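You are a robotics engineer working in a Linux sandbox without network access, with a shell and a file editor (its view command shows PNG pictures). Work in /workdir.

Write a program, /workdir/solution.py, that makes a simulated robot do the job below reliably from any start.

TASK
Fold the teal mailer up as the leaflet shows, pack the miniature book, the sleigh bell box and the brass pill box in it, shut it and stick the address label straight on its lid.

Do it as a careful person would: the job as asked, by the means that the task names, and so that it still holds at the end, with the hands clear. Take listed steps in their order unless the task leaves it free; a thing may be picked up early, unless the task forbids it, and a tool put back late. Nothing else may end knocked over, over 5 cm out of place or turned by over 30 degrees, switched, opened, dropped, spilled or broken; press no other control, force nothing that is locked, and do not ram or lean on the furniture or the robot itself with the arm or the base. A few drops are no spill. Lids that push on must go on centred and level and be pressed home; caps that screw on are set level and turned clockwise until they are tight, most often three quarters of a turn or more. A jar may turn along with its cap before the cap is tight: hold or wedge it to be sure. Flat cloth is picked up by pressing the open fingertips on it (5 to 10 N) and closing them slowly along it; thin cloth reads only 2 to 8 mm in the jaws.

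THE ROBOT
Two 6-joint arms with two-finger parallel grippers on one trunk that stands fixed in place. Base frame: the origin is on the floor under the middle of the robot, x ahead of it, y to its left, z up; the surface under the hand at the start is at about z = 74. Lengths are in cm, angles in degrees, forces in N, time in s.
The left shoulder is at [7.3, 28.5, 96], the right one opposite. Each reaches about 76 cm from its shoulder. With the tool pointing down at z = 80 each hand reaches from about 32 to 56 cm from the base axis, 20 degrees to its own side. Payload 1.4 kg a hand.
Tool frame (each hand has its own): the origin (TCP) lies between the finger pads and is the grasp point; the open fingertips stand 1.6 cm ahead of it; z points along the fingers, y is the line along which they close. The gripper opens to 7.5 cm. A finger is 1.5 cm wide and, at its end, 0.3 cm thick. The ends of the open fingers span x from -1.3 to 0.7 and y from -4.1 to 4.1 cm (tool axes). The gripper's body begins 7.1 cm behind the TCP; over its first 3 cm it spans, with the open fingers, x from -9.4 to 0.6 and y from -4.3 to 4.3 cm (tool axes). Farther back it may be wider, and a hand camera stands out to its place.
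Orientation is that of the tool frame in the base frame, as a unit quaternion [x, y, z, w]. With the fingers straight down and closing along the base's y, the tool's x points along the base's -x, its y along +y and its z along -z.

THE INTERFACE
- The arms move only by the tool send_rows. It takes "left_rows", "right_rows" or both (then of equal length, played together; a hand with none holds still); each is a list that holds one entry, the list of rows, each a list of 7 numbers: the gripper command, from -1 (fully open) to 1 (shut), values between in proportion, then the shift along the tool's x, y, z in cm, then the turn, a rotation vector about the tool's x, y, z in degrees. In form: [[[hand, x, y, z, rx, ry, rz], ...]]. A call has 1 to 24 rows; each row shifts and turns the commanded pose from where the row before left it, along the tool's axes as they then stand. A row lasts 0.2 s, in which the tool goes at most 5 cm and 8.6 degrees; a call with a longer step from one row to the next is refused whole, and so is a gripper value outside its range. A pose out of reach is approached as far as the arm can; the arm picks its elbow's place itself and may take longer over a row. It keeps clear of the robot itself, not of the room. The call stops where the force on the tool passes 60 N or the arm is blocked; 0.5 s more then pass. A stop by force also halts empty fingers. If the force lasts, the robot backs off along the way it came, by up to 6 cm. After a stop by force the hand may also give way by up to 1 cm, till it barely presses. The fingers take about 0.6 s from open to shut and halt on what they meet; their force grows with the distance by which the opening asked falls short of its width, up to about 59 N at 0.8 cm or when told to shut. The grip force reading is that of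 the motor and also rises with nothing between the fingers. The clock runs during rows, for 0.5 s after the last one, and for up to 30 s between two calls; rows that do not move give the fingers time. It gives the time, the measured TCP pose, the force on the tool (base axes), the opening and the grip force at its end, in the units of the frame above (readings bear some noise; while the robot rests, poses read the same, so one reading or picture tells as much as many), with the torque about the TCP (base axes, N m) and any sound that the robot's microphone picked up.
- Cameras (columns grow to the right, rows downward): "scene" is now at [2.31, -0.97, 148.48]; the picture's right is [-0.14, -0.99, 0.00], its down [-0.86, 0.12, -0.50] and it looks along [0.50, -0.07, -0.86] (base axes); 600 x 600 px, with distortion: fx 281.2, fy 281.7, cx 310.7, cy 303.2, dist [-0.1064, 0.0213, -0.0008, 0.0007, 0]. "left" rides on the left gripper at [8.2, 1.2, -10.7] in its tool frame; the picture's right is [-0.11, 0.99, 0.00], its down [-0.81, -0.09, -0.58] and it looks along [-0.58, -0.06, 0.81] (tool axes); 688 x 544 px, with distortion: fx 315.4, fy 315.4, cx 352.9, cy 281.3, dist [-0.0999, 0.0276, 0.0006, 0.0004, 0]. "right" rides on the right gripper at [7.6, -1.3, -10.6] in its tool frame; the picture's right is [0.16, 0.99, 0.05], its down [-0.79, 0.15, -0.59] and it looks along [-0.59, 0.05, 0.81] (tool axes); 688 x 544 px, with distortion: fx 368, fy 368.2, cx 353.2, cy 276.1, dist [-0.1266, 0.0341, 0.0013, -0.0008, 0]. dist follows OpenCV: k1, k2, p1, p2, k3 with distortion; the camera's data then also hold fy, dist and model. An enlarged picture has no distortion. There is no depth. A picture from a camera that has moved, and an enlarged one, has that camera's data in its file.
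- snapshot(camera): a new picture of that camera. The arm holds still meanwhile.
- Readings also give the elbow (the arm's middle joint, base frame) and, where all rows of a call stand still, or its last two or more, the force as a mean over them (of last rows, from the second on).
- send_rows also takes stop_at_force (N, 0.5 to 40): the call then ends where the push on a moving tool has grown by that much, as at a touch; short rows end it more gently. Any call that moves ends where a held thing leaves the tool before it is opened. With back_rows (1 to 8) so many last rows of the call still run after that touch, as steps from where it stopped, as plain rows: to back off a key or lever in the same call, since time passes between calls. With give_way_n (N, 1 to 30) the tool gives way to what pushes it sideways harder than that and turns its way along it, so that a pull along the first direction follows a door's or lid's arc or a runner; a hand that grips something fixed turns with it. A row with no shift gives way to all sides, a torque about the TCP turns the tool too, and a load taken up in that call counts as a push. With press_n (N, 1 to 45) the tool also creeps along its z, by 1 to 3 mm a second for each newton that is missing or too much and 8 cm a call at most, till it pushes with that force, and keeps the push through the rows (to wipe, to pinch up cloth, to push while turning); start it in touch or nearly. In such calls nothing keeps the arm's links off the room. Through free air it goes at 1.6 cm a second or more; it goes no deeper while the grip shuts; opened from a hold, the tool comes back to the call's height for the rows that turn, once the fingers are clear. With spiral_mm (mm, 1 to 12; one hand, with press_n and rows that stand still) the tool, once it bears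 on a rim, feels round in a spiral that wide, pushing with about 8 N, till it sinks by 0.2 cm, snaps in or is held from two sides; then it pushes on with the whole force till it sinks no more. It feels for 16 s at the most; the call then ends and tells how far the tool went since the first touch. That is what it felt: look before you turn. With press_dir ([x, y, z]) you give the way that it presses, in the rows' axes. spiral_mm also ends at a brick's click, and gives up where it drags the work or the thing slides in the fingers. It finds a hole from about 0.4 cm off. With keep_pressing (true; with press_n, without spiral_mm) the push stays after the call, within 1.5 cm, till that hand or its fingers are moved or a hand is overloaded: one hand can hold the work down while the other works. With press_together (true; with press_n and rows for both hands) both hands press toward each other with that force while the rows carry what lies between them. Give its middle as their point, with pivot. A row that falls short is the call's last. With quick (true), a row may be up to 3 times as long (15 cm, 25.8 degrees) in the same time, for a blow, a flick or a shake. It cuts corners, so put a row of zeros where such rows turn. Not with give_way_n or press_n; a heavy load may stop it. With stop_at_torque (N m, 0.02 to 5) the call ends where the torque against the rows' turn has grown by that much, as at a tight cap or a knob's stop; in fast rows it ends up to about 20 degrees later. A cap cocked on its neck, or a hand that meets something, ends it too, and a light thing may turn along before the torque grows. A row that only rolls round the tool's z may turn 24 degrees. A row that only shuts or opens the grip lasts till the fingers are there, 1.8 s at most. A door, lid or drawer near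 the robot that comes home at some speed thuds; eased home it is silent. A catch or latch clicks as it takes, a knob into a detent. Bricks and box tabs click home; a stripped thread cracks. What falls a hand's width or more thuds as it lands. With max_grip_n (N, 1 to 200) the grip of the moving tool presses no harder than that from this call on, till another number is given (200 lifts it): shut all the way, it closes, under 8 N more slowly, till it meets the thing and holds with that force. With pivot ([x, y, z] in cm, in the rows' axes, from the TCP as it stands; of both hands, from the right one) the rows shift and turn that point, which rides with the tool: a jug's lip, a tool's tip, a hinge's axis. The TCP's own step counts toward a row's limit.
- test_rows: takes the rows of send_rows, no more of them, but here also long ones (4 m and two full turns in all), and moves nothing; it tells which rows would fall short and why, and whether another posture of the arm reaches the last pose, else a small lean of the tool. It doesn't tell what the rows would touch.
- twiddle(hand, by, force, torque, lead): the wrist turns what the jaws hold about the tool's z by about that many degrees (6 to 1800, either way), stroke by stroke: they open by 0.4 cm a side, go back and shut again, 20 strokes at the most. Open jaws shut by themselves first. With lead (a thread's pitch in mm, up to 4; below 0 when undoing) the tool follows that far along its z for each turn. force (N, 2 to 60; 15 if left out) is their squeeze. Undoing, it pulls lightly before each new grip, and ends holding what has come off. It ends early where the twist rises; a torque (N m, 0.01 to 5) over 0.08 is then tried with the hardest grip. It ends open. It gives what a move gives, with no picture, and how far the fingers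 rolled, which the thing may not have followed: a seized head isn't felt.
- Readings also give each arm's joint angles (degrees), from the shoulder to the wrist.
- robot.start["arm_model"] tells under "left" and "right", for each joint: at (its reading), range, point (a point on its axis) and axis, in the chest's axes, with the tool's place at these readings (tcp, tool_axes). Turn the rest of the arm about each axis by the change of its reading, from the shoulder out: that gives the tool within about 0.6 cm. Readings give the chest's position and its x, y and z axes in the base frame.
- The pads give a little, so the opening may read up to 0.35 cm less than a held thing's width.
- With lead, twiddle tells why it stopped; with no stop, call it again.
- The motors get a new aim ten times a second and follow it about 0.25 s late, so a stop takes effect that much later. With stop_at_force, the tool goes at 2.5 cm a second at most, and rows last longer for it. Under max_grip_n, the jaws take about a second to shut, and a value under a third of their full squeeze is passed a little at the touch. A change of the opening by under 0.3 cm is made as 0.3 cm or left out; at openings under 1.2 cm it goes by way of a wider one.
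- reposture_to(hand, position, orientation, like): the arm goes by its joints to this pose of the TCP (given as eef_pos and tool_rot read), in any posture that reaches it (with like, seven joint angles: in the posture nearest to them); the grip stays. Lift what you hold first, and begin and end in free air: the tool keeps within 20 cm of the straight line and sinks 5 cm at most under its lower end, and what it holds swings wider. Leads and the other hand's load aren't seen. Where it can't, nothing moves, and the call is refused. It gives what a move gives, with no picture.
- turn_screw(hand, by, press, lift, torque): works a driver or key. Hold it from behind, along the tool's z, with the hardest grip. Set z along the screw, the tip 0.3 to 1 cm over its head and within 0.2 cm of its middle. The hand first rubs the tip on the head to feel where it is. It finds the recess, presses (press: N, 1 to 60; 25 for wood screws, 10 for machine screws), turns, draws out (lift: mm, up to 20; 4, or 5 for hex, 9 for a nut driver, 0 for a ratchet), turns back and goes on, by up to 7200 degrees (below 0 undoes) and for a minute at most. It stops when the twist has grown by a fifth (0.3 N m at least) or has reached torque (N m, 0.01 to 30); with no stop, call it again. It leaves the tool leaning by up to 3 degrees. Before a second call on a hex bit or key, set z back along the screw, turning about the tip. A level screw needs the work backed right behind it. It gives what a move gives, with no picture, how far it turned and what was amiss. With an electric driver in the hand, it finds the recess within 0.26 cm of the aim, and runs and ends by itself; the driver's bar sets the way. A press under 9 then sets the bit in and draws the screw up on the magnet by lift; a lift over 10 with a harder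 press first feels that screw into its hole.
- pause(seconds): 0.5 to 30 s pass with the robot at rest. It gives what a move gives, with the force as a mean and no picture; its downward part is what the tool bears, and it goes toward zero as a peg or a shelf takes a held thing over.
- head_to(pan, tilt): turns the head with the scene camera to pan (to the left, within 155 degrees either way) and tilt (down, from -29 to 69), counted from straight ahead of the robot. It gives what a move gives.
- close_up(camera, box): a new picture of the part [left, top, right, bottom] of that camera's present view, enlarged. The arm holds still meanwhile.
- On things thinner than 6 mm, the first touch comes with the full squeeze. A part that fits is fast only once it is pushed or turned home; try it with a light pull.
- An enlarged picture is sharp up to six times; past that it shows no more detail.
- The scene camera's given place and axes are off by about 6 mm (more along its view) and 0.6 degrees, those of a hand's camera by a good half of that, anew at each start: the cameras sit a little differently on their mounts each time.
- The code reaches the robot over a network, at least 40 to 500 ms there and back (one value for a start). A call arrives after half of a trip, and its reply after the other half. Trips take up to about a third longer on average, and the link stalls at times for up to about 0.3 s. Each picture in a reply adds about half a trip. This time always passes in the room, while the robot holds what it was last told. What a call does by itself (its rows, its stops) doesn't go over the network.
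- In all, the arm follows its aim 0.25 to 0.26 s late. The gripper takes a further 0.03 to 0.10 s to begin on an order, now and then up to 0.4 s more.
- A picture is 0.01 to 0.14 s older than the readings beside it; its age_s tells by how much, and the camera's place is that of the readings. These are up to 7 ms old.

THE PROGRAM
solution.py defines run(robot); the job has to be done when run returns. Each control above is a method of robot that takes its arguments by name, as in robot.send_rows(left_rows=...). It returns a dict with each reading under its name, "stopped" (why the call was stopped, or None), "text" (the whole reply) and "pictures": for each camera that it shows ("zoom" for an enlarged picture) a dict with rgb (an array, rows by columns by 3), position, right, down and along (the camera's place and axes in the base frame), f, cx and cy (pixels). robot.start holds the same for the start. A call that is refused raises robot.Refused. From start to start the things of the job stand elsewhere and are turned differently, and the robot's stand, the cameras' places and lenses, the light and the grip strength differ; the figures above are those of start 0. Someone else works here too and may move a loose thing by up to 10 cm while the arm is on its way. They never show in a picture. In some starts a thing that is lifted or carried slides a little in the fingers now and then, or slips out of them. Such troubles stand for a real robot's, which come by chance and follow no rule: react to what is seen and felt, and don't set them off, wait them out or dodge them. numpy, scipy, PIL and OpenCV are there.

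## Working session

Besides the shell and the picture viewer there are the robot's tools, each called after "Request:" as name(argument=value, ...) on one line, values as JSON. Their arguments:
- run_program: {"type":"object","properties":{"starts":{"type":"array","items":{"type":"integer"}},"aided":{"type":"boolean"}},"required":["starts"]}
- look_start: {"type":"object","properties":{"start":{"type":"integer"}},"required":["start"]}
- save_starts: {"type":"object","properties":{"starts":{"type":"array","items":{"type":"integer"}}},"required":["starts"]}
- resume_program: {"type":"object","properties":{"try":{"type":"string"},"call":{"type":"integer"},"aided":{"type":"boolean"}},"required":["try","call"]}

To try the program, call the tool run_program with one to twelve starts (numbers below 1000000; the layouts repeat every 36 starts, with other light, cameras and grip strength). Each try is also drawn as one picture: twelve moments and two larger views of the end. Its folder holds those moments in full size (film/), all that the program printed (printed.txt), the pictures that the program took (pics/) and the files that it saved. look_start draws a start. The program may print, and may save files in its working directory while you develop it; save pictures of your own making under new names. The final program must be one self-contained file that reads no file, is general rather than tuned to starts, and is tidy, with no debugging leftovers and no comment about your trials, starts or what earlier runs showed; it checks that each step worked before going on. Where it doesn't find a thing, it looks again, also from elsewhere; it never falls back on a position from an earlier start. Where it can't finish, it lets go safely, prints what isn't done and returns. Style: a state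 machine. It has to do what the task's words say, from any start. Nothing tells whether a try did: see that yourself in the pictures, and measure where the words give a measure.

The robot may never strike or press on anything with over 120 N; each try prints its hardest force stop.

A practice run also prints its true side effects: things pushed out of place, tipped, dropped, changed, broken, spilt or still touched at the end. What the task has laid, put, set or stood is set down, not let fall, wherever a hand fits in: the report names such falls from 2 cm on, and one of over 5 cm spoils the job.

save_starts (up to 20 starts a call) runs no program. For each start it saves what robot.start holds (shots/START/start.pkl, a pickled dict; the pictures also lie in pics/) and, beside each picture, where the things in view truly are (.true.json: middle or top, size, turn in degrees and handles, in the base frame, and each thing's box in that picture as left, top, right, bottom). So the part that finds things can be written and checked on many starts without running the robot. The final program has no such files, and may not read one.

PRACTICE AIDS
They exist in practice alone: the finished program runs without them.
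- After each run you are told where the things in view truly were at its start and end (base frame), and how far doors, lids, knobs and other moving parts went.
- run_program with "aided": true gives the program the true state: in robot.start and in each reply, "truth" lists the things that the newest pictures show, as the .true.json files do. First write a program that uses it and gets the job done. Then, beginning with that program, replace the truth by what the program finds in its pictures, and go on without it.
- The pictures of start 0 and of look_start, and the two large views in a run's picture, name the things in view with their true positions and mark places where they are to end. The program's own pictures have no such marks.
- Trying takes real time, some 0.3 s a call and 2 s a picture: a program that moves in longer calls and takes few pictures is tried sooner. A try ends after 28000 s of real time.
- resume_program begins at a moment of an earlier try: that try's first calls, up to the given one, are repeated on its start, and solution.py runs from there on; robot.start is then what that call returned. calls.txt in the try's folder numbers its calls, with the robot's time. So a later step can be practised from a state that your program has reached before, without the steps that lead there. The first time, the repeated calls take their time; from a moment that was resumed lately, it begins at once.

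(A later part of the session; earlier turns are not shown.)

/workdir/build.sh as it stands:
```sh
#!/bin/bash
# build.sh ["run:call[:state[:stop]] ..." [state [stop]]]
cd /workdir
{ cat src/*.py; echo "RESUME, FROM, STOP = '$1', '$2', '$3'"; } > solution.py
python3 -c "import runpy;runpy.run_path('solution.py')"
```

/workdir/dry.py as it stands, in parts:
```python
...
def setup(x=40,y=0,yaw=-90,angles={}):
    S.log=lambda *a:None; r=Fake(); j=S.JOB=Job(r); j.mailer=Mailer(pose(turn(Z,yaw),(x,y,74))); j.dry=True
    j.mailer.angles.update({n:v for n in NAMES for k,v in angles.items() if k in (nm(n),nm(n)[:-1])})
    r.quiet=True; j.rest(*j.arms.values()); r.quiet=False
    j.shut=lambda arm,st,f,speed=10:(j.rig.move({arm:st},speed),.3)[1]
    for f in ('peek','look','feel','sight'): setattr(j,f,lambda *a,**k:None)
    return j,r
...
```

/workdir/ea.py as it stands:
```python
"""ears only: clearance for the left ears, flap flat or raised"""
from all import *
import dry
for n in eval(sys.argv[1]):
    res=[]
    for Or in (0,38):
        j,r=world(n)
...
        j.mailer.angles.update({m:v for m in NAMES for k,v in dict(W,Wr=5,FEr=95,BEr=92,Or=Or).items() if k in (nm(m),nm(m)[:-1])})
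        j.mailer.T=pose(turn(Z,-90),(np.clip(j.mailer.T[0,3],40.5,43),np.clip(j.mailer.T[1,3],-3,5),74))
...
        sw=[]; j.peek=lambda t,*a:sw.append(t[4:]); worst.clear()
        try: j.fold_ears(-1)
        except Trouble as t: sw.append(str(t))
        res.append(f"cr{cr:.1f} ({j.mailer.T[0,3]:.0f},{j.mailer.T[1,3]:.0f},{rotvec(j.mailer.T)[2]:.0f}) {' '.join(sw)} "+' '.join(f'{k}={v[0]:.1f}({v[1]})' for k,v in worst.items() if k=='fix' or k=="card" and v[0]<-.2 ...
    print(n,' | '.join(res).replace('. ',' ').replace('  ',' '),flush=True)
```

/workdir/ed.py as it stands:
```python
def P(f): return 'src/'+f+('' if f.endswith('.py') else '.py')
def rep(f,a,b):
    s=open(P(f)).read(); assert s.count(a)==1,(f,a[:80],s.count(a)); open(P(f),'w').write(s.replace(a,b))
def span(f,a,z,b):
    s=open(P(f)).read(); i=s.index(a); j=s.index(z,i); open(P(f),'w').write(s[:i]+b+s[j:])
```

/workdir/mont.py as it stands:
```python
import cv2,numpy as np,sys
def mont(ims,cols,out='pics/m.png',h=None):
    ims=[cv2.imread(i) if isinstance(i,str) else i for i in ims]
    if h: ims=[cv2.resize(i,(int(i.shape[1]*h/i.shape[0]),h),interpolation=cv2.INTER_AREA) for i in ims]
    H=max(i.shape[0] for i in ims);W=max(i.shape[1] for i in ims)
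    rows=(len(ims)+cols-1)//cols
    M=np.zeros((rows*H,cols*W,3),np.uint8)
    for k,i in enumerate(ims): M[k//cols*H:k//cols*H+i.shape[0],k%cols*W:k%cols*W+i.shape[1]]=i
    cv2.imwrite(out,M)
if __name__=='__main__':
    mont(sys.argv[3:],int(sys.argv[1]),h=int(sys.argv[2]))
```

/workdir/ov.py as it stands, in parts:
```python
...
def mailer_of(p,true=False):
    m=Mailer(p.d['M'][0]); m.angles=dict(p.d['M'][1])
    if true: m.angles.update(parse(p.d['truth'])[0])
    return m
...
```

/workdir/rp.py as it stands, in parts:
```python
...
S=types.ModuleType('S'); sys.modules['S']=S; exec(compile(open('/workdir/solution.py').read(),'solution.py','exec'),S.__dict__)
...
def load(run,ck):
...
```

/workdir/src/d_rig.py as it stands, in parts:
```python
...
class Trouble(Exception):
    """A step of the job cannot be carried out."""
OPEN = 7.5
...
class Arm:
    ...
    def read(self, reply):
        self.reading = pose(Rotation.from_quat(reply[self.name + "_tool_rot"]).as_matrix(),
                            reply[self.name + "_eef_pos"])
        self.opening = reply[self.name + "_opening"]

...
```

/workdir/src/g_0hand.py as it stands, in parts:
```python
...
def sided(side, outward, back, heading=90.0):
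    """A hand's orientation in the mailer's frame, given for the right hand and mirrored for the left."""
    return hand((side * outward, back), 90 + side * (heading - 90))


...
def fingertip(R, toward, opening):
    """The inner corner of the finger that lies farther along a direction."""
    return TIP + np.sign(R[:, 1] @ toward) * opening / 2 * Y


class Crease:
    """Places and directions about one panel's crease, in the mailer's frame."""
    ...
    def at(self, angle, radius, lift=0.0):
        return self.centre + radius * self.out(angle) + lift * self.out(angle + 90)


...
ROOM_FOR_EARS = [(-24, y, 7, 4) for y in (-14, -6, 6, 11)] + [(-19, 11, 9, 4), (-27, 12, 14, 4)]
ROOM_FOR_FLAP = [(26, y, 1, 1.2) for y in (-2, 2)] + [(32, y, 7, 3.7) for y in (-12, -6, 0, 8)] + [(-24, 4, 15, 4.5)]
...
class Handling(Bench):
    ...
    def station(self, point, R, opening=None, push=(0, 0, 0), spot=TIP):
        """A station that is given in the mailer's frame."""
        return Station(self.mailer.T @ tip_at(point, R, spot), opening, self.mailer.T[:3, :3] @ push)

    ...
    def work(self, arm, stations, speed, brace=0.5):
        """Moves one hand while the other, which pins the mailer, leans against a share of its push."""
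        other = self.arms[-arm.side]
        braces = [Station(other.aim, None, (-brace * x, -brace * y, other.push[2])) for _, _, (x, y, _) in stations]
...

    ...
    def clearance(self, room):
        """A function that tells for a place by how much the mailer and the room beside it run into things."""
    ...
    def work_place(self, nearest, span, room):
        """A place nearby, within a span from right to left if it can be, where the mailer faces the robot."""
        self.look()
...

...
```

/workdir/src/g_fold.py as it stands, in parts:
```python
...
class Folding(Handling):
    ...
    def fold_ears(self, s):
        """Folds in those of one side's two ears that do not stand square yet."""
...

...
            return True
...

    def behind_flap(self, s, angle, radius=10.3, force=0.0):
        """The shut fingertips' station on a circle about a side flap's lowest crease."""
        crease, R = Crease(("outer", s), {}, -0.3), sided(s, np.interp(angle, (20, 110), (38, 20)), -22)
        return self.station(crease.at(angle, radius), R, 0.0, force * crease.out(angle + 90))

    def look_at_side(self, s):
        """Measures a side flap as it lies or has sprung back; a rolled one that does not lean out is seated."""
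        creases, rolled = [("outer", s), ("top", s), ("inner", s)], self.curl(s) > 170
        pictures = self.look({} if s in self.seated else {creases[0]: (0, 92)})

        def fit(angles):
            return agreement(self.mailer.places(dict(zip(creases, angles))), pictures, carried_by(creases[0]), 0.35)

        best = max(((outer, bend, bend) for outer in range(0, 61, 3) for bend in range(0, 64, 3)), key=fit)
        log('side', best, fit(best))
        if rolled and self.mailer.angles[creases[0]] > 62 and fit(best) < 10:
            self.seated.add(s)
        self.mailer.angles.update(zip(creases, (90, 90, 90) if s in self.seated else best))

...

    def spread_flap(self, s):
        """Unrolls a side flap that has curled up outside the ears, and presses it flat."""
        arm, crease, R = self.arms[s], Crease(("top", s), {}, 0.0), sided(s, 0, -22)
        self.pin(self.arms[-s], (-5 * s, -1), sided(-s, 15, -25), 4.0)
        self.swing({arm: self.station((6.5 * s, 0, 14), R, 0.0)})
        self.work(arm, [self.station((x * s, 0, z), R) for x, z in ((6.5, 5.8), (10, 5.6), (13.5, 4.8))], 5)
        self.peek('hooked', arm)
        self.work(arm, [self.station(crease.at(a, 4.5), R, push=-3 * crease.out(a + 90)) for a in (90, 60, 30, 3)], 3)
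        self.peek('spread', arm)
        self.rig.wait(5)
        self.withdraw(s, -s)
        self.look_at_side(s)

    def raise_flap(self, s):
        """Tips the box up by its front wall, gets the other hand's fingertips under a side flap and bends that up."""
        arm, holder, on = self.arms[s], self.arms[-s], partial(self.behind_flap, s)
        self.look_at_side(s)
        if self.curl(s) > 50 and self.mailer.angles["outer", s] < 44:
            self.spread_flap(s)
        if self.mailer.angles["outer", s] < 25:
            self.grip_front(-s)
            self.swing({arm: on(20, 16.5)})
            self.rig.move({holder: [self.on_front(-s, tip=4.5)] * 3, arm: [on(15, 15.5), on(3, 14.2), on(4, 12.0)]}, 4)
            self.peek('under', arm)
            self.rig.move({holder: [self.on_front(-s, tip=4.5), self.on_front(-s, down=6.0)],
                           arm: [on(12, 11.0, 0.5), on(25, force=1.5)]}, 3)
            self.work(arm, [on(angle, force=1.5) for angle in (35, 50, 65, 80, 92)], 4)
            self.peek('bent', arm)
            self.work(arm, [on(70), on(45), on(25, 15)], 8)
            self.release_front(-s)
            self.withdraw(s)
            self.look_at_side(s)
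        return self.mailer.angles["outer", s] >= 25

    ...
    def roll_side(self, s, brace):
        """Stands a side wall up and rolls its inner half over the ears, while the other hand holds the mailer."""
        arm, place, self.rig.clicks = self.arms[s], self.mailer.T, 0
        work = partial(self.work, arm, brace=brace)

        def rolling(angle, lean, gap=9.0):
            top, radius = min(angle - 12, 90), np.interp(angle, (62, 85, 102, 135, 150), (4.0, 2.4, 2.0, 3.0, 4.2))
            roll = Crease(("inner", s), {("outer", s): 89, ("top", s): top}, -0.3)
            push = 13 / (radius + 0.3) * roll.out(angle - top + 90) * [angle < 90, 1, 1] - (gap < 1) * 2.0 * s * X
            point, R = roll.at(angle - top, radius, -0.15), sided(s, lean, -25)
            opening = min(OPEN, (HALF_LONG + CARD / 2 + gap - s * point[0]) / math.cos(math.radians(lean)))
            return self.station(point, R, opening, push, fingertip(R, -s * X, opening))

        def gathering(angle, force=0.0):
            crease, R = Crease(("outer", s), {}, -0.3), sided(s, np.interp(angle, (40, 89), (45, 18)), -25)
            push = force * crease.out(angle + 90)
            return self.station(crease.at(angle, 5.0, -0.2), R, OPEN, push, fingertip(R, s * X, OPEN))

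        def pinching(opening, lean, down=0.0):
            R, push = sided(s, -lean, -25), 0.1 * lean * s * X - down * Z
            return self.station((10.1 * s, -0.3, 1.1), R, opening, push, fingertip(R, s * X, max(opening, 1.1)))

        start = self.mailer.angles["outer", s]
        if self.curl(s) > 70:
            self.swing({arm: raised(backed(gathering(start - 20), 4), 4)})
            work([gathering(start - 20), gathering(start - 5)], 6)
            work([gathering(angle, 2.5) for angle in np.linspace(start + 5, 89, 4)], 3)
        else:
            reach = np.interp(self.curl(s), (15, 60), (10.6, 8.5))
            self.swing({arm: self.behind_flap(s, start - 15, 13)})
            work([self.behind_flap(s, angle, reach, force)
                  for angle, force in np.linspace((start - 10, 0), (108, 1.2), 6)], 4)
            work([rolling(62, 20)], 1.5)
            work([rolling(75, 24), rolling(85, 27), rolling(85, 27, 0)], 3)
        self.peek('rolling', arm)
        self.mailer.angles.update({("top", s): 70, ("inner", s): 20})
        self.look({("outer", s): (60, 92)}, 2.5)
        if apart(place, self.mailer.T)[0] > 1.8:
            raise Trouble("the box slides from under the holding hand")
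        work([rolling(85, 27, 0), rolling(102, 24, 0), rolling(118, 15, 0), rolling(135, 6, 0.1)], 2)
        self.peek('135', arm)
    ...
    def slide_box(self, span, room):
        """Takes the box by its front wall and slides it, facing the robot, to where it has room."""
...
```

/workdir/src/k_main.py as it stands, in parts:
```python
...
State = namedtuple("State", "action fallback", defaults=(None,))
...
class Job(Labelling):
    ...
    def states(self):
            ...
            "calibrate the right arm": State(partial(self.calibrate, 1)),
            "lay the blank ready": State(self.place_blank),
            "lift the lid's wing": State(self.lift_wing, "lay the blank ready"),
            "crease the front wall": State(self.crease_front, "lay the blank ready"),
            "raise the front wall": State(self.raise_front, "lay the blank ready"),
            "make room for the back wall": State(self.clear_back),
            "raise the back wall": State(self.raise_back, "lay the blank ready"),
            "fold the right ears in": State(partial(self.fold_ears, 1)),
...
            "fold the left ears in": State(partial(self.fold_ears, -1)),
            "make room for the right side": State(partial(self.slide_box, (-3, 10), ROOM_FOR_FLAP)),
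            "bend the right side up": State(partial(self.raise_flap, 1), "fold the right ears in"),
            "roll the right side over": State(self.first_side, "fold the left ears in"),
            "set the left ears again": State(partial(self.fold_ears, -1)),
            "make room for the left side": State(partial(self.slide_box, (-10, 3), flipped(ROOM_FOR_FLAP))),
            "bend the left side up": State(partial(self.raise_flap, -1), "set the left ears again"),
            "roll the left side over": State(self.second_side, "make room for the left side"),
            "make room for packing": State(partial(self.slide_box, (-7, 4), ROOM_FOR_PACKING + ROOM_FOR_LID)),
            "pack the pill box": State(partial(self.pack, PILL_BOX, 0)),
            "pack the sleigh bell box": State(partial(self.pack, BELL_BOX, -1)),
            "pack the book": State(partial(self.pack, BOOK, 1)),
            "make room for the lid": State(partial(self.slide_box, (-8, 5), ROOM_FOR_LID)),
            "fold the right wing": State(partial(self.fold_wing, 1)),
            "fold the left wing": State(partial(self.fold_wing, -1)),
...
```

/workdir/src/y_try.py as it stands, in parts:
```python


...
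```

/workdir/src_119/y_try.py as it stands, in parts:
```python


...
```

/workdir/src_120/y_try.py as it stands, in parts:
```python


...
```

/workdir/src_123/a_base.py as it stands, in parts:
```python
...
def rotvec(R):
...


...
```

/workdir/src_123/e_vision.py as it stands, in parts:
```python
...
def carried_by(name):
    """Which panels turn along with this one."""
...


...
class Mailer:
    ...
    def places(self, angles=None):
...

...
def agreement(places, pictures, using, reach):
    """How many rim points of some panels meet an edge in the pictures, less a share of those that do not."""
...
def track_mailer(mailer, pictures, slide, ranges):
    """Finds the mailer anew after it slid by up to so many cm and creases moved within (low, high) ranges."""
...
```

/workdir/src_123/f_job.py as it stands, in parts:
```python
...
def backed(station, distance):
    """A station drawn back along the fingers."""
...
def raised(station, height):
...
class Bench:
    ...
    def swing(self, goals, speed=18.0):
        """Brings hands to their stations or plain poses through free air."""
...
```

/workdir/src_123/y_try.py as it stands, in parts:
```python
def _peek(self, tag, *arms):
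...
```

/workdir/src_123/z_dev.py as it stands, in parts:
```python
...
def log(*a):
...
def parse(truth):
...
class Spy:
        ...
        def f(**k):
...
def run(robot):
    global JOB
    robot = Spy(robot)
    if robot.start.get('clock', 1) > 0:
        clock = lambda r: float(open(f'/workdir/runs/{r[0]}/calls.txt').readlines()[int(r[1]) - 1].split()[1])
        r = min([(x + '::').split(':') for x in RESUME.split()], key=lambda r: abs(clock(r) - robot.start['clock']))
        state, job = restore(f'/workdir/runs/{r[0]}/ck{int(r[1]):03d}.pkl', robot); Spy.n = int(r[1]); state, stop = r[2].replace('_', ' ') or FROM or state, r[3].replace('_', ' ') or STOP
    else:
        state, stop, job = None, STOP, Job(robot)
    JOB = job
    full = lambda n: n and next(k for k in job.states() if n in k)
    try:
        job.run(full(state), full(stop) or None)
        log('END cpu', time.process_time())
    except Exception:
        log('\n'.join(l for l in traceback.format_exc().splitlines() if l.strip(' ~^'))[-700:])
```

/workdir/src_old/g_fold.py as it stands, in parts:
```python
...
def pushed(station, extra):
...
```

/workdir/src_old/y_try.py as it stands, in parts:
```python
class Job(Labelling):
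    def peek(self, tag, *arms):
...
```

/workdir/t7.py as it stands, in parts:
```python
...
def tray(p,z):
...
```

View /workdir/pics/m.png

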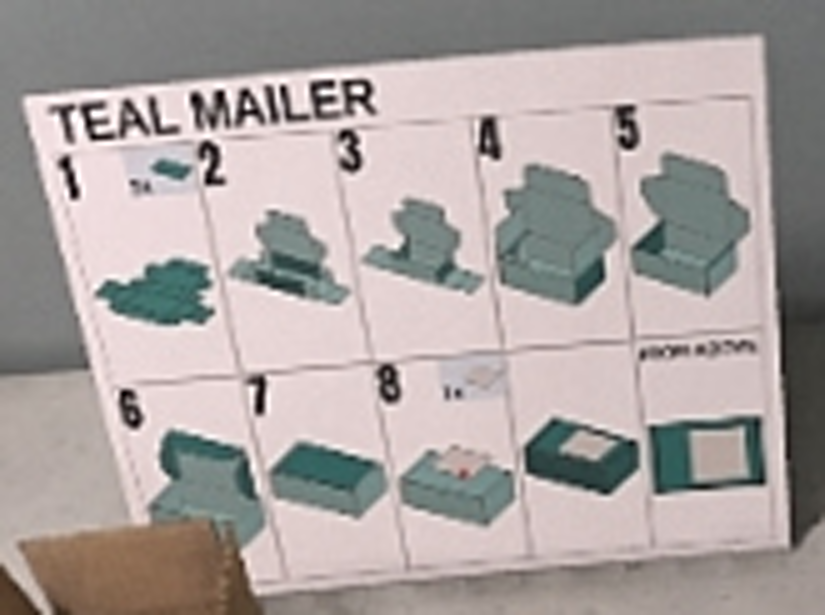

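```bash
cd /workdir && cat > e.py <<'E'
from ed import *
rep('k_main','''            "make room for the right side": State(partial(self.slide_box, (-3, 10), ROOM_FOR_FLAP)),
            "bend the right side up": State(partial(self.raise_flap, 1), "fold the right ears in"),
            "fold the left ears in": State(partial(self.fold_ears, -1)),
            "make room for the first roll": State(partial(self.slide_box, (-3, 10), ROOM_FOR_FLAP)),
            "roll the right side over": State(self.first_side, "bend the right side up"),
''','''            "make room for the left ears": State(self.clear_ears),
            "fold the left ears in": State(partial(self.fold_ears, -1)),
            "make room for the right side": State(partial(self.slide_box, (-3, 10), ROOM_FOR_FLAP)),
            "bend the right side up": State(partial(self.raise_flap, 1), "fold the right ears in"),
            "roll the right side over": State(self.first_side, "fold the left ears in"),
''')
rep('g_fold','''    def behind_flap(self''','''    def clear_ears(self):
        """Where the flat right flap keeps the box too near the things on its left, bends it up to clear the tray."""
        if self.clearance(ROOM_FOR_EARS)(self.work_place(40.5, (-7, 7), ROOM_FOR_EARS)) < 1:
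            return True
        return self.slide_box((-3, 10), ROOM_FOR_FLAP) and self.raise_flap(1)

    def behind_flap(self''')
E
python3 e.py; ./build.sh; sed -i 's|j.slide_box=lambda \*a:1|j.slide_box=lambda *a:1; cr=j.clearance(ROOM_FOR_EARS)(j.mailer.T)|; s|res.append(f"(|res.append(f"cr{cr:.1f} (|; s|if .carton. not in j.fixtures: break|if Or and cr<.5: break|; s| or k==.card. and v\[0\]<0| or k=="card" and v[0]<-.2|' ea.py; (timeout 550 python3 ea.py "range(0,18)" > a0.txt 2>&1 &  timeout 550 python3 ea.py "range(18,36)" > a1.txt 2>&1; wait); cat a0.txt a1.txt | sed 's/\[ 40 -12 98.\] 2.5 //g' | grep -v '^[0-9]* cr0.0 ([^)]*) \[35 5 93.\] 2.5 fix=[3-9]'
python3 - <<'E'
from rp import *
for r,c in (('123_start133',249),('123_start161',245),('123_start137',233)):
  for Or in (0,38):
    j=load(r,c); S.log=lambda *a:0; j.mailer.angles['outer',1]=Or
    j.mailer.T=j.work_place(40.5,(-7,7),ROOM_FOR_EARS); j.slide_box=lambda *a:1; cr=j.clearance(ROOM_FOR_EARS)(j.mailer.T)
    print(r,Or,j.mailer.T[:2,3],rotvec(j.mailer.T)[2].round(),round(cr,1))
    if cr<1: j.fold_ears(-1); break
E
```

```text
1 cr0.0 (40,-3,-90) [ 35 -35 93.] 0.3 fix=1.4(lcarr/carton)
2 cr0.0 (40,-3,-90) [40 -7 98.] 2.1 [22 5 45.] 1.7 fix=1.1(lcam/feeder)
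3 cr0.0 (40,-3,-90) [35 5 93.] 2.5 fix=2.9(lmotor/carton)
4 cr2.3 (40,2,-96) [ 35 -35 93.] -0.0 fix=1.6(lbody/feeder) | cr0.0 (43,-6,-90) [ 35 -15  0.] 1.9 fix=3.0(lcarr/feeder)
5 cr0.0 (42,5,-90) [22 -5 45.] 1.6 fix=2.8(lbody/carton)
6 cr0.0 (43,5,-90) [22 5 45.] 2.2 fix=3.1(lbody/carton)
8 cr0.0 (40,2,-90) [40 3 98.] 1.6 [ 35 -35 93.] 1.4 fix=1.4(lcarr/carton)
9 cr0.2 (40,12,-90) [ 35 -15 93.] 1.6 fix=3.5(lbody/carton)
10 cr0.1 (40,-10,-90) [ 40 -12 98.] 2.2 [35 5 93.] 2.5 fix=3.3(lbody/feeder)
12 cr0.0 (43,-9,-90) [ 35 -15 93.] 1.6 fix=3.4(lbody/feeder)
15 cr0.0 (42,1,-90) [ 35 -35 93.] 1.6 fix=2.9(lfing/feeder)
16 cr0.0 (40,-11,-90) [40 -2 98.] 2.4 [35 -5 45.] 2.2 fix=1.5(lcam/feeder)
17 cr0.0 (43,2,-90) [35 5 93.] 2.2 fix=2.8(lj5/carton)
18 cr0.0 (43,10,-90) [35 -5 45.] 2.2 fix=3.6(lbody/feeder)
19 cr0.4 (43,0,-93) [22 5 45.] 1.6 fix=0.9(lbody/feeder)
20 cr0.7 (40,-2,-84) [40 -2 98.] 2.3 [ 35 -35 93.] 1.3 fix=2.8(lcarr/carton) | cr0.0 (43,-10,-93) [ 35 -15 93.] 1.6 fix=4.3(lcarr/carton)
21 cr0.0 (44,-1,-90) [ 40 -12 98.] 2.3 [22 5 45.] 1.8 fix=1.7(lbody/feeder)
23 cr0.0 (40,5,-90) [35 5 93.] 2.5 fix=10.4(lbody/carton)
25 cr0.0 (40,-3,-90) [22 5 45.] 2.1 fix=3.0(lbody/carton)
27 cr0.0 (40,-9,-90) [ 35 -15 93.] 1.6 fix=2.6(lfing/feeder)
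30 cr0.5 (44,13,-84) [ 40 -12 98.] 1.0 [22 -5 45.] 1.3 fix=0.3(lcam/feeder) | cr0.0 (43,6,-90) [35 -5 45.] 2.2 fix=4.2(lcam/feeder)
31 cr0.4 (40,14,-96) [40 -7 98.] 2.4 [ 35 -35 93.] 1.4 fix=1.5(lcam/feeder)
32 cr0.0 (40,1,-90) [ 40 -12 98.] 2.0 [35 5 93.] 2.5 fix=1.6(lcam/feeder)
34 cr0.0 (40,-19,-90) [35 5 93.] 1.9 fix=2.8(lbody/carton)
123_start133 0 [41.5   4.21] -99.0 9.6
123_start133 38 [40.5  -1.79] -90.0 0.0
  peek ear [40. -7. 98.] 2.4
['push_ear', 'swing'] left 8 [39.42 15.03  8.91 11.29] [[23.7, 26.4, 118.0], [38.4, 23.7, 97.6], [43.5, 22.8, 92.3]] [-10.  37. 121. -21.  26.  10.] 1.4871943597058315
['work', 'move'] left 7 [38.81 14.67  8.91 11.15] [[24.3, 25.9, 117.5], [38.3, 23.1, 96.8], [43.4, 22.1, 91.5]] [-12.  39. 120. -23.  25.   9.] 1.4871746586450099
  peek ear [ 35. -35. 120.] 1.8
123_start161 0 [42.97  3.33] -90.0 0.0
  peek ear [ 40. -12.  98.] 2.5
  peek ear [ 35. -25.  45.] 1.9
123_start137 0 [41.79 -0.41] -90.0 0.0
  peek ear [ 40. -12.  98.] 2.5
['push_ear', 'swing'] left 13 [35.75 15.56  9.86  6.89] [[32.3, 27.8, 107.4], [56.4, 25.2, 100.1], [56.0, 25.3, 92.7]] [ -6.  64.  56.  61.  22. -48.] 1.2274970509671648
['work', 'move'] left 5 [36.1  15.34  9.98  6.85] [[32.2, 27.4, 107.6], [55.9, 24.5, 99.5], [55.6, 24.5, 92.1]] [ -7.  64.  59.  59.  22. -49.] 1.2375173728386313
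['work', 'move'] left 16 [39.02 16.55 12.44  8.92] [[30.6, 26.3, 110.0], [52.5, 22.6, 98.0], [52.5, 22.6, 90.6]] [-10.  58.  75.  46.  23. -52.] 1.2697674150293157
  peek ear [22.  5. 45.] 2.2
```

```bash
cd /workdir && python3 - <<'E'
from ed import *
rep('g_fold','ROOM_FOR_EARS)) < 1:','ROOM_FOR_EARS)) < 0.3:')
E
ls runs/123_start171/ck[2-5]* | tr '\n' ' '; ./build.sh "123_start171:295::set_the_left 123_start171:343::set_the_left 123_start171:503::set_the_left 123_start137:280::set_the_left 123_start133:249:room_for_the_left_ears:set_the_left"
```

```text
runs/123_start171/ck221.pkl runs/123_start171/ck248.pkl runs/123_start171/ck275.pkl runs/123_start171/ck277.pkl runs/123_start171/ck295.pkl runs/123_start171/ck327.pkl runs/123_start171/ck332.pkl runs/123_start171/ck343.pkl runs/123_start171/ck345.pkl runs/123_start171/ck381.pkl runs/123_start171/ck414.pkl runs/123_start171/ck425.pkl runs/123_start171/ck427.pkl runs/123_start171/ck457.pkl runs/123_start171/ck462.pkl runs/123_start171/ck464.pkl runs/123_start171/ck466.pkl runs/123_start171/ck496.pkl runs/123_start171/ck501.pkl runs/123_start171/ck503.pkl runs/123_start171/ck505.pkl runs/123_start171/ck535.pkl runs/123_start171/ck540.pkl runs/123_start171/ck542.pkl runs/123_start171/ck544.pkl 
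```

Request:
resume_program(try="123_start171", call=503, aided=true)

```text
start 171: the program ran to its end; ended at 1613 s after 332 calls; force stops 0; side effects: none; picture: runs/124_start171/film.png
truly, at the start (base frame, cm): teal mailer middle [35.8, -9.4, 74.4], turned -91.0 degrees; miniature book middle [45.5, -41.2, 75.7], turned -55.0 degrees; teal mailer inside top [36.2, -9.4, 74.6], turned -91.0 degrees; sleigh bell box middle [30.8, -45.9, 75.9], turned -61.0 degrees; brass pill box middle [36.7, -43.6, 75.8], turned -68.0 degrees; address label middle [43.4, 26.1, 81.8], turned -50.0 degrees; teal mailer front wall middle [26.8, -9.2, 74.4], turned to 0.0 degrees (shut 90.0, open 0.0); teal mailer left front ear middle [27.2, 2.9, 74.4], turned to -0.0 degrees (shut 90.0, open 0.0); teal mailer right inner wall middle [35.4, -29.3, 74.4], turned to 0.0 degrees (shut 90.0, open 0.0); teal mailer left outer wall middle [36.1, 3.6, 74.4], turned to -0.0 degrees (shut 90.0, open 0.0); teal mailer right wall top middle [35.4, -25.9, 74.4], turned to 0.0 degrees (shut 90.0, open 0.0); order tray middle [38.7, -43.3, 74.9], turned -64.0 degrees; teal mailer left wall top middle [36.2, 7.0, 74.4], turned to 0.0 degrees (shut 90.0, open 0.0); teal mailer right front ear middle [26.6, -21.3, 74.4], turned to -0.0 degrees (shut 90.0, open 0.0); teal mailer right outer wall middle [35.5, -22.4, 74.4], turned to -0.0 degrees (shut 90.0, open 0.0); teal mailer left inner wall middle [36.3, 10.5, 74.4], turned to 0.0 degrees (shut 90.0, open 0.0)
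truly, at the end (base frame, cm): teal mailer middle [38.5, -5.6, 74.4], turned -88.0 degrees; miniature book middle [45.5, -41.2, 75.7], turned -55.0 degrees; teal mailer inside top [38.9, -5.6, 74.6], turned -88.0 degrees; sleigh bell box middle [30.8, -45.9, 75.9], turned -61.0 degrees; brass pill box middle [36.7, -43.6, 75.8], turned -68.0 degrees; address label middle [43.4, 26.1, 81.8], turned -50.0 degrees; order tray middle [38.7, -43.3, 74.9], turned -64.0 degrees; teal mailer right inner wall middle [39.0, -24.0, 78.6], turned to 31.4 degrees (shut 90.0, open 0.0); label feeder middle [46.2, 28.5, 78.0], turned -50.0 degrees; teal mailer right wall top middle [38.9, -21.9, 76.0], turned to 8.5 degrees (shut 90.0, open 0.0); teal mailer right lid wing middle [48.8, -16.3, 85.8], turned to 0.9 degrees (shut 90.0, open 0.0); teal mailer right front ear middle [34.5, -15.0, 78.1], turned to 94.3 degrees (shut 90.0, open 0.0); teal mailer right outer wall middle [38.9, -18.5, 75.1], turned to 13.1 degrees (shut 90.0, open 0.0); teal mailer right back ear middle [43.2, -15.0, 78.2], turned to 89.2 degrees (shut 90.0, open 0.0); teal mailer left inner wall middle [37.9, 14.3, 74.6], turned to 0.3 degrees (shut 90.0, open 0.0)
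truly, parts that move: teal mailer front wall turns from 90 (shut) to 0 (open) degrees: 0 at the start, 0 to 135.4 on the way, 74 at the end; teal mailer left front ear turns from 90 (shut) to 0 (open) degrees: -0 at the start, -2.1 to 171.9 on the way, 103.1 at the end; teal mailer right inner wall turns from 90 (shut) to 0 (open) degrees: 0 at the start, 0 to 74.2 on the way, 31.4 at the end; teal mailer left outer wall turns from 90 (shut) to 0 (open) degrees: -0 at the start, -2 to 3.8 on the way, 0.6 at the end; teal mailer right wall top turns from 90 (shut) to 0 (open) degrees: 0 at the start, -19.9 to 156.2 on the way, 8.5 at the end; teal mailer left wall top turns from 90 (shut) to 0 (open) degrees: 0 at the start, 0 to 1.2 on the way, 0.5 at the end; teal mailer right front ear turns from 90 (shut) to 0 (open) degrees: -0 at the start, -2.1 to 167.2 on the way, 94.3 at the end; teal mailer right outer wall turns from 90 (shut) to 0 (open) degrees: -0 at the start, -0.8 to 88.9 on the way, 13.1 at the end
The check failed after trying to bend the right side up
The check failed after trying to bend the right side up
The check failed after trying to bend the right side up
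The check failed after trying to bend the right side up
The check failed after trying to bend the right side up
The check failed after trying to bend the right side up
The check failed after trying to bend the right side up
The check failed after trying to bend the right side up
Not done: bend the right side up, roll the right side over, set the left ears again, make room for the left side, bend the left side up, roll the left side over, make room for packing, pack the pill box, pack the sleigh bell box, pack the book, make room for the lid, fold the right wing, fold the left wing, fold the tuck flap, lower the lid, shut the lid, turn the box to the label, peel the label, lay the label on the lid, press the label down straight
```

```bash
cd /workdir; grep -E 'STATE bend|hooked|spread|under|bent|TROUBLE|side \(|LOOK.* Or=[-0-9]+ [0-9]+/' runs/124_start171/log.txt | sed -E 's/ +/ /g; s/\[ /[/g' | cut -c1-170 | head -34; python3 mont.py 4 400 $(grep -E 'hooked|spread|under|bent|side \(' runs/124_start171/log.txt | head -8 | sed -E 's/^\[([0-9]+)\].*/runs\/124_start171\/p\1_s.jpg/')
```

```text
[503] STATE bend the right side up 
[504] LOOK [40.9 -6.2] -90.0 Or=9 518/577 | true Or=12 Tr=83 Ir=35 FEr=75 @40.4,-6.1,-90
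[504] side (30, 51, 51) 35.18
[515] hooked front=80 back=77 FEl=69 Tr=78 Ir=34 FEr=75 @40.3,-6.0,-89 | [13.1 0. 4.9] [0.2 0.6 -0.8] 0.0
[517] spread front=79 back=77 FEl=69 Tr=-17 Ir=16 FEr=75 @40.3,-6.0,-89 | [20.8 -0.5 0.3] [-0.2 1.2 -4.4] 0.0
[523] LOOK [40.6 -5.8] -88.9 Or=9 496/583 | true Or=11 Tr=5 Ir=27 FEr=75 @40.1,-5.7,-89
[523] side (9, 18, 18) 43.66
[531] under front=74 back=76 Ol=3 FEl=79 Or=11 Tr=5 Ir=27 FEr=75 @39.7,-5.5,-89 tilt5 | [21.8 -0.3 0.9] [-0.1 0. 0.3] 0.0
[534] bent front=78 back=76 FEl=79 Or=22 Tr=24 Ir=37 FEr=75 @39.7,-5.3,-89 | [8.9 -0.2 10.8] [-0.4 -0. -0.4] 0.0
[539] LOOK [40.3 -5.5] -88.6 Or=11 561/609 | true Or=13 Tr=11 Ir=31 FEr=75 @39.8,-5.4,-89
[539] side (12, 21, 21) 49.1
[604] STATE bend the right side up 1
[605] LOOK [40.5 -7.1] -90.7 Or=10 488/526 | true Or=12 Tr=18 Ir=34 @40.0,-7.0,-91
[605] side (9, 27, 27) 31.61
[616] hooked front=75 back=74 FEl=68 Or=12 Tr=18 Ir=34 @40.0,-6.8,-91 | [13.4 0.1 4.7] [-0. -0.5 1.1] 0.0
[618] spread front=75 back=74 FEl=67 Tr=-20 Ir=18 @40.0,-6.8,-91 | [20.9 -0.8 0.3] [-0.2 1.5 -5.1] 0.0
[624] LOOK [40.4 -6.8] -90.3 Or=8 499/575 | true Or=11 Ir=27 @39.9,-6.7,-91
[624] side (9, 15, 15) 48.57
[632] under front=72 back=73 Ol=3 FEl=83 Or=11 Ir=27 @39.5,-6.4,-91 tilt5 | [22. -0.3 0.9] [-0.5 0.3 -0. ] 0.0
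[635] bent front=75 back=73 FEl=83 Or=22 Tr=21 Ir=36 @39.5,-6.4,-90 | [8.9 -0.3 10.7] [-0.2 -0.2 -0. ] 0.0
[640] LOOK [40.1 -6.6] -90.3 Or=12 551/596 | true Or=13 Tr=8 Ir=31 @39.5,-6.5,-90
[640] side (9, 21, 21) 46.14
[649] STATE bend the right side up 2
[650] LOOK [40.1 -6.7] -90.2 Or=11 576/609 | true Or=13 Tr=8 Ir=31 @39.5,-6.5,-90
[650] side (9, 21, 21) 47.19
[658] under front=72 back=73 Ol=3 FEl=83 Or=13 Tr=8 Ir=31 @39.1,-6.3,-91 tilt5 | [21.9 -0.3 0.9] [-0.5 0.6 -0.1] 0.0
[661] bent front=75 back=73 FEl=83 Or=22 Tr=21 Ir=36 @39.1,-6.3,-90 | [8.9 -0.3 10.7] [0.1 -0.6 0.5] 0.0
[666] LOOK [39.6 -6.4] -89.9 Or=11 580/609 | true Or=13 Tr=8 Ir=31 @39.1,-6.3,-90
[666] side (9, 21, 21) 46.88
[712] STATE bend the right side up 3
[713] LOOK [40.6 -7. ] -90.6 Or=11 515/546 | true Or=13 Tr=8 Ir=31 @40.0,-6.9,-91
[713] side (9, 21, 21) 45.81
[721] under front=70 back=71 FEl=103 Or=13 Tr=8 Ir=31 @39.7,-6.6,-91 tilt5 | [21.8 -0.2 0.9] [-0.2 0.4 0.3] 0.0
[724] bent front=73 back=71 FEl=103 Or=22 Tr=21 Ir=36 @39.7,-6.5,-90 | [8.9 -0.2 10.7] [-0.2 -0.2 -0.1] 0.0
```

View /workdir/pics/m.png

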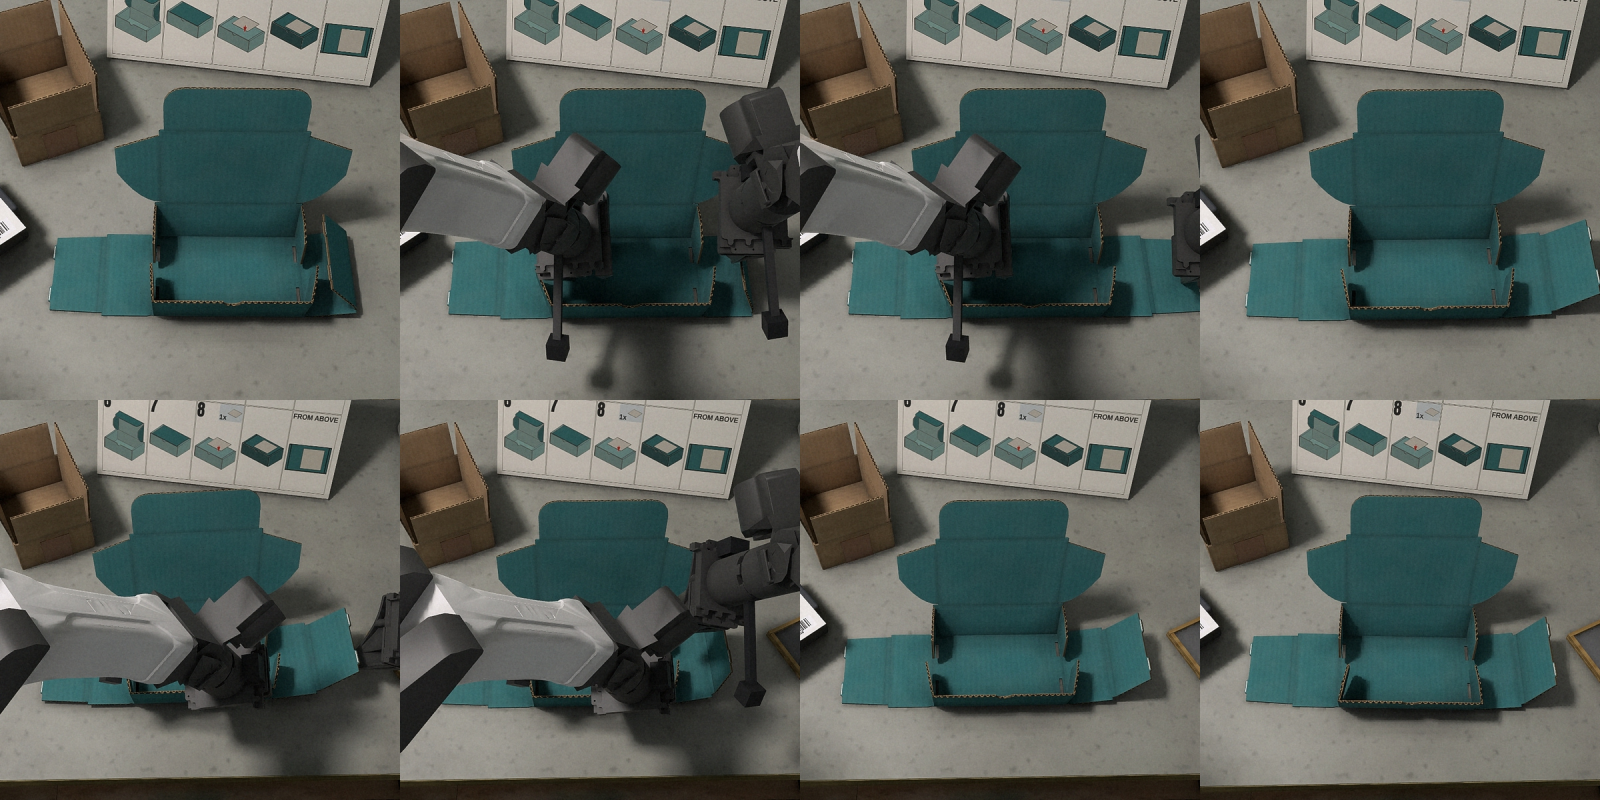

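```bash
cd /workdir && cat ov.py | head -30; sed -n '/^def agreement/,/^def /p' src/e_vision.py; cat > t1.py <<'E'
from ov import *
import re,glob,time
for r in ['123_start171','123_start137','123_start138','124_start171']+[x[5:] for x in glob.glob('runs/12[12]*')]:
    k=0
    for n in re.findall(r'\[(\d+)\] side \((?!0,)',open(f'runs/{r}/log.txt').read()):
        p=load(r,int(n)); p=p[0] if isinstance(p,(list,tuple)) else p; m=mailer_of(p)
        d=pickle.load(open(f'runs/{r}/p{int(n):03d}_s.pk','rb')); a=parse(d['truth'])[0]
        s=-1 if m.angles['outer',1]==90 and m.angles['outer',-1]>15 else 1
        cr=[(c,s) for c in('outer','top','inner')]
        tr=[round(a.get(c,-99)) for c in cr]
        if tr[0]>80 or -50<tr[1]+tr[2]<8: continue
        k+=1
        if k>5: break
        track_mailer(m,[p],1.5,{})
        fit=lambda an:agreement(m.places(dict(zip(cr,an))),[p],carried_by(cr[0]),.35)
        fit2=lambda an:agreement(m.places(dict(zip(cr,an))),[p],carried_by(cr[0]),.2)
        t=time.time()
        G=[(o,c*w,c*(1-w)) for o in range(0,61,3) for c in range(0,127,6) for w in(.5,.85)]
        out=[]
        for f in(fit,fit2):
            b=max(G,key=f); out+=[np.round(b),round(f(b))]
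        print(r,n,tr,*out,round(time.time()-t))
E
timeout 550 python3 t1.py
```

```text
import sys,pickle,runpy,glob,numpy as np,cv2
S=runpy.run_path('/workdir/solution.py'); globals().update({k:v for k,v in S.items() if not k.startswith('__')})
def load(run,n):
    f=glob.glob(f'/workdir/runs/{run}/p{n:03d}_*.pk')[0]; d=pickle.load(open(f,'rb'))
    p=object.__new__(Picture); p.rgb=cv2.imread(f[:-2]+'jpg')[...,::-1].copy(); p.T,p.focal,p.centre,p.dist=d['T'],d['focal'],d['centre'],d['dist']
    p.hidden=cv2.imdecode(d['hidden'],0); p.arm=None if f.endswith('_s.pk') else True; p.d=d
    return p
def mailer_of(p,true=False):
    m=Mailer(p.d['M'][0]); m.angles=dict(p.d['M'][1])
    if true: m.angles.update(parse(p.d['truth'])[0])
    return m
def draw(p,m,reach=.25,gamma=.6):
    im=np.uint8(255*(p.rgb[...,::-1]/255.)**gamma).copy()
    pts,_,px,nr=visible_rim(p,m.places())
    if len(pts):
        miss,found=find_edges(p,px,nr,in_pixels(p,pts,reach))
        for q,f in zip(px,found): cv2.circle(im,tuple(np.int32(q.round())),1,(0,255,255) if f else (0,0,255),-1)
    return im
def show(*ims,h=520):
    cv2.imwrite('/workdir/pics/m.png',np.hstack([cv2.resize(i,(round(i.shape[1]*h/i.shape[0]),h)) for i in ims]))
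def agreement(places, pictures, using, reach):
    """How many rim points of some panels meet an edge in the pictures, less a share of those that do not."""
    total = 0.0
    for picture in pictures:
        points, _, pixels, normals = visible_rim(picture, places, using)
        if len(points):
            width = in_pixels(picture, points, reach)
            miss, found = find_edges(picture, pixels, normals, width)
            total += (found * (1 - 0.5 * (miss / width) ** 2) - 0.35).sum()
    return total


def track_mailer(mailer, pictures, slide, ranges):
123_start171 344 [39, 55, 6] [36. 56. 10.] 28 [36. 56. 10.] 26 6
123_start171 426 [23, 94, 5] [21. 87. 15.] 67 [27. 82. 14.] 58 6
123_start171 465 [16, 91, 37] [ 18. 107.  19.] 66 [ 18. 107.  19.] 54 6
123_start171 504 [12, 83, 35] [  9. 102.  18.] 71 [  9. 102.  18.] 65 6
123_start171 543 [12, 84, 35] [  9. 102.  18.] 67 [  9. 102.  18.] 56 6
123_start137 447 [-99, -99, -99] [54. 45. 45.] 70 [54. 45. 45.] 62 6
123_start137 484 [-99, -99, -99] [12.  0.  0.] -15 [12.  0.  0.] -15 6
123_start138 322 [-99, -99, -99] [36.  0.  0.] 42 [36.  3.  3.] 34 6
123_start138 409 [-99, -99, -99] [51. 60. 60.] 57 [54. 97. 17.] 46 6
123_start138 460 [-99, -99, -99] [45. 57. 57.] 71 [45. 57. 57.] 62 6
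123_start138 529 [-99, -99, -99] [3. 0. 0.] -12 [3. 0. 0.] -12 6
123_start138 600 [-99, -99, -99] [9. 0. 0.] -13 [9. 0. 0.] -13 6
124_start171 504 [12, 83, 35] [  9. 102.  18.] 71 [  9. 102.  18.] 65 6
124_start171 523 [11, 5, 27] [ 9. 26.  5.] 44 [ 9. 26.  5.] 41 6
124_start171 539 [13, 11, 31] [12. 21. 21.] 49 [12. 21. 21.] 48 6
124_start171 605 [12, 18, 34] [ 9. 27. 27.] 32 [ 9. 27. 27.] 31 6
124_start171 624 [11, 2, 27] [ 9. 15. 15.] 49 [ 9. 15. 15.] 48 6
```

```bash
cd /workdir && cat > e.py <<'E'
from ed import *
span('g_fold','    def spread_flap(self, s):','    def raise_flap(self, s):','')
rep('g_fold','''        best = max(((outer, bend, bend) for outer in range(0, 61, 3) for bend in range(0, 64, 3)), key=fit)
''','''        best = max(((outer, share * curl, (1 - share) * curl)
                    for outer, curl, share in product(range(0, 61, 3), range(0, 127, 6), (0.5, 0.85))), key=fit)
''')
rep('g_fold','''        if self.curl(s) > 50 and self.mailer.angles["outer", s] < 44:
            self.spread_flap(s)
        if self.mailer.angles["outer", s] < 25:
''','''        if self.curl(s) > 45:
            return True
        if self.mailer.angles["outer", s] < 25:
''')
span('g_fold','        def gathering(angle, force=0.0):','        def pinching(','''        def nudging(angle, force=0.0, radius=7.5):
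            R, push = sided(s, 42, -25), force * crease.out(angle + 90)
            return self.station(crease.at(angle, radius), R, 3.5, push, fingertip(R, -s * X, 3.5))

        def gathering(angle, force=0.0):
            lean, radius = (np.interp(angle, (5, 32, 89), row) for row in ((30, 45, 24), (6.3, 5.0, 5.0)))
            R, push = sided(s, lean, -25), force * crease.out(angle + 90)
            return self.station(crease.at(max(angle, 6), radius, -0.2), R, OPEN, push, fingertip(R, s * X, OPEN))

''')
rep('g_fold','''        work = partial(self.work, arm, brace=brace)
''','''        work, crease = partial(self.work, arm, brace=brace), Crease(("outer", s), {}, -0.3)
''')
span('g_fold','        start = self.mailer.angles["outer", s]\n','            work([rolling(62, 20)], 1.5)','''        # Creases soften as they are bent: the more the flap is curled already, the lower it has to be pushed.
        start = self.mailer.angles["outer", s]
        if self.curl(s) > 80:
            self.swing({arm: raised(backed(gathering(start - 20), 4), 4)})
            work([gathering(start - 20), gathering(start - 5)], 6)
            work([gathering(angle, 2.5) for angle in np.linspace(start + 5, 89, 5)], 3)
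        elif self.curl(s) > 25:
            self.swing({arm: nudging(25, radius=11)})
            work([nudging(30), *(nudging(angle, 1.8) for angle in (45, 60, 75, 90, 106))], 3)
            self.peek('nudged', arm)
            work([rolling(85, 27, 0)], 3)
        else:
            self.swing({arm: self.behind_flap(s, start - 15, 13)})
            work([self.behind_flap(s, angle, 10.6, force)
                  for angle, force in np.linspace((start - 10, 0), (108, 1.2), 6)], 4)
''')
rep('z_dev','''    JOB = job
''','''    JOB = job
    if robot.start.get('clock', 1) > 0: globals()['ATTEMPTS'] = 1
''')
E
python3 e.py; ./build.sh "123_start171:503::set_the_left"; python3 dry.py "roll_side(1" 2>/dev/null >/dev/null; python3 - <<'E'
from dry import *
for s in (1,-1):
  for o,t,i in ((39,55,6),(12,100,18),(52,57,57)):
    k='r' if s>0 else 'l'
    j,r=setup(41,0,-90,{'front':88,'back':88,'FE':90,'BE':90,'O'+k:o,'T'+k:t,'I'+k:i}); r.least=.9; j.seat_tabs=lambda s:1
    print(s,o,t,i); j.roll_side(s,0)
E
```

```text
1 39 55 6
roll_side:1699>work:1223 card=-0.1(Rcarr/Ir)
roll_side:1713>work:1223 card=-1.0(Rcarr/Ir)
roll_side:1717 card=-1.1(Rcarr/Ir)
1 12 100 18
1 52 57 57
roll_side:1713>work:1223 card=-0.6(Rcarr/Ir)
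roll_side:1717 card=-1.0(Rcarr/Ir)
-1 39 55 6
roll_side:1699>work:1223 card=-0.1(Lcarr/Il)
roll_side:1713>work:1223 card=-1.0(Lcarr/Il)
roll_side:1717 card=-1.1(Lcarr/Il)
-1 12 100 18
-1 52 57 57
roll_side:1713>work:1223 card=-0.6(Lcarr/Il)
roll_side:1717 card=-1.0(Lcarr/Il)
```

Request:
resume_program(try="123_start171", call=503, aided=true)

```text
start 171: the program ran to its end; ended at 995 s after 39 calls; force stops 0; side effects: none; picture: runs/125_start171/film.png
truly, at the start (base frame, cm): teal mailer middle [35.8, -9.4, 74.4], turned -91.0 degrees; miniature book middle [45.5, -41.2, 75.7], turned -55.0 degrees; teal mailer inside top [36.2, -9.4, 74.6], turned -91.0 degrees; sleigh bell box middle [30.8, -45.9, 75.9], turned -61.0 degrees; brass pill box middle [36.7, -43.6, 75.8], turned -68.0 degrees; address label middle [43.4, 26.1, 81.8], turned -50.0 degrees; teal mailer front wall middle [26.8, -9.2, 74.4], turned to 0.0 degrees (shut 90.0, open 0.0); teal mailer left front ear middle [27.2, 2.9, 74.4], turned to -0.0 degrees (shut 90.0, open 0.0); teal mailer right inner wall middle [35.4, -29.3, 74.4], turned to 0.0 degrees (shut 90.0, open 0.0); teal mailer left outer wall middle [36.1, 3.6, 74.4], turned to -0.0 degrees (shut 90.0, open 0.0); teal mailer right wall top middle [35.4, -25.9, 74.4], turned to 0.0 degrees (shut 90.0, open 0.0); order tray middle [38.7, -43.3, 74.9], turned -64.0 degrees; teal mailer left wall top middle [36.2, 7.0, 74.4], turned to 0.0 degrees (shut 90.0, open 0.0); teal mailer right front ear middle [26.6, -21.3, 74.4], turned to -0.0 degrees (shut 90.0, open 0.0); teal mailer right outer wall middle [35.5, -22.4, 74.4], turned to -0.0 degrees (shut 90.0, open 0.0); teal mailer left inner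 wall middle [36.3, 10.5, 74.4], turned to 0.0 degrees (shut 90.0, open 0.0)
truly, at the end (base frame, cm): teal mailer middle [40.4, -6.0, 74.4], turned -90.0 degrees; miniature book middle [45.5, -41.2, 75.7], turned -55.0 degrees; teal mailer inside top [40.8, -6.0, 74.6], turned -90.0 degrees; sleigh bell box middle [30.8, -45.9, 75.9], turned -61.0 degrees; brass pill box middle [36.7, -43.6, 75.8], turned -68.0 degrees; address label middle [43.4, 26.1, 81.8], turned -50.0 degrees; order tray middle [38.7, -43.3, 74.9], turned -64.0 degrees; label feeder middle [46.2, 28.5, 78.0], turned -50.0 degrees; teal mailer right lid wing middle [46.8, -17.0, 86.5], turned to 0.8 degrees (shut 90.0, open 0.0); teal mailer right wall top middle [40.3, -15.5, 80.7], turned to 90.7 degrees (shut 90.0, open 0.0); teal mailer right front ear middle [37.0, -15.5, 77.5], turned to 89.5 degrees (shut 90.0, open 0.0); teal mailer right outer wall middle [40.3, -15.8, 77.6], turned to 89.5 degrees (shut 90.0, open 0.0); teal mailer right inner wall middle [40.3, -15.1, 77.6], turned to 88.7 degrees (shut 90.0, open 0.0); teal mailer right back ear middle [43.8, -15.5, 77.6], turned to 89.5 degrees (shut 90.0, open 0.0)
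truly, parts that move: teal mailer front wall turns from 90 (shut) to 0 (open) degrees: 0 at the start, 0 to 88.4 on the way, 87.9 at the end; teal mailer left front ear turns from 90 (shut) to 0 (open) degrees: -0 at the start, -0 to 88 on the way, 86.6 at the end; teal mailer right inner wall turns from 90 (shut) to 0 (open) degrees: 0 at the start, 0 to 101.2 on the way, 88.7 at the end; teal mailer left outer wall turns from 90 (shut) to 0 (open) degrees: -0 at the start, -0 to 0.7 on the way, 0.6 at the end; teal mailer right wall top turns from 90 (shut) to 0 (open) degrees: 0 at the start, 0 to 98.2 on the way, 90.7 at the end; teal mailer left wall top turns from 90 (shut) to 0 (open) degrees: 0 at the start, 0 to 0.3 on the way, 0.3 at the end; teal mailer right front ear turns from 90 (shut) to 0 (open) degrees: -0 at the start, -0 to 89.8 on the way, 89.5 at the end; teal mailer right outer wall turns from 90 (shut) to 0 (open) degrees: -0 at the start, -0 to 90.3 on the way, 89.5 at the end
```

```bash
cd /workdir && cat >> src/y_try.py <<'E'
_done = set()
def _peek2(self, tag, *arms):
    _peek(self, tag, *arms)
    k = int(abs(self.rig.robot.start['left_eef_pos'][0]) * 100 + .5) % 3 - 1
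    if ABORT and tag == 'rolling' and arms[0].side == k and not _done:
        _done.add(1); raise Trouble('forced abort')
Job.peek, ABORT = _peek2, True
E
./build.sh
```

```text
(no output)
```

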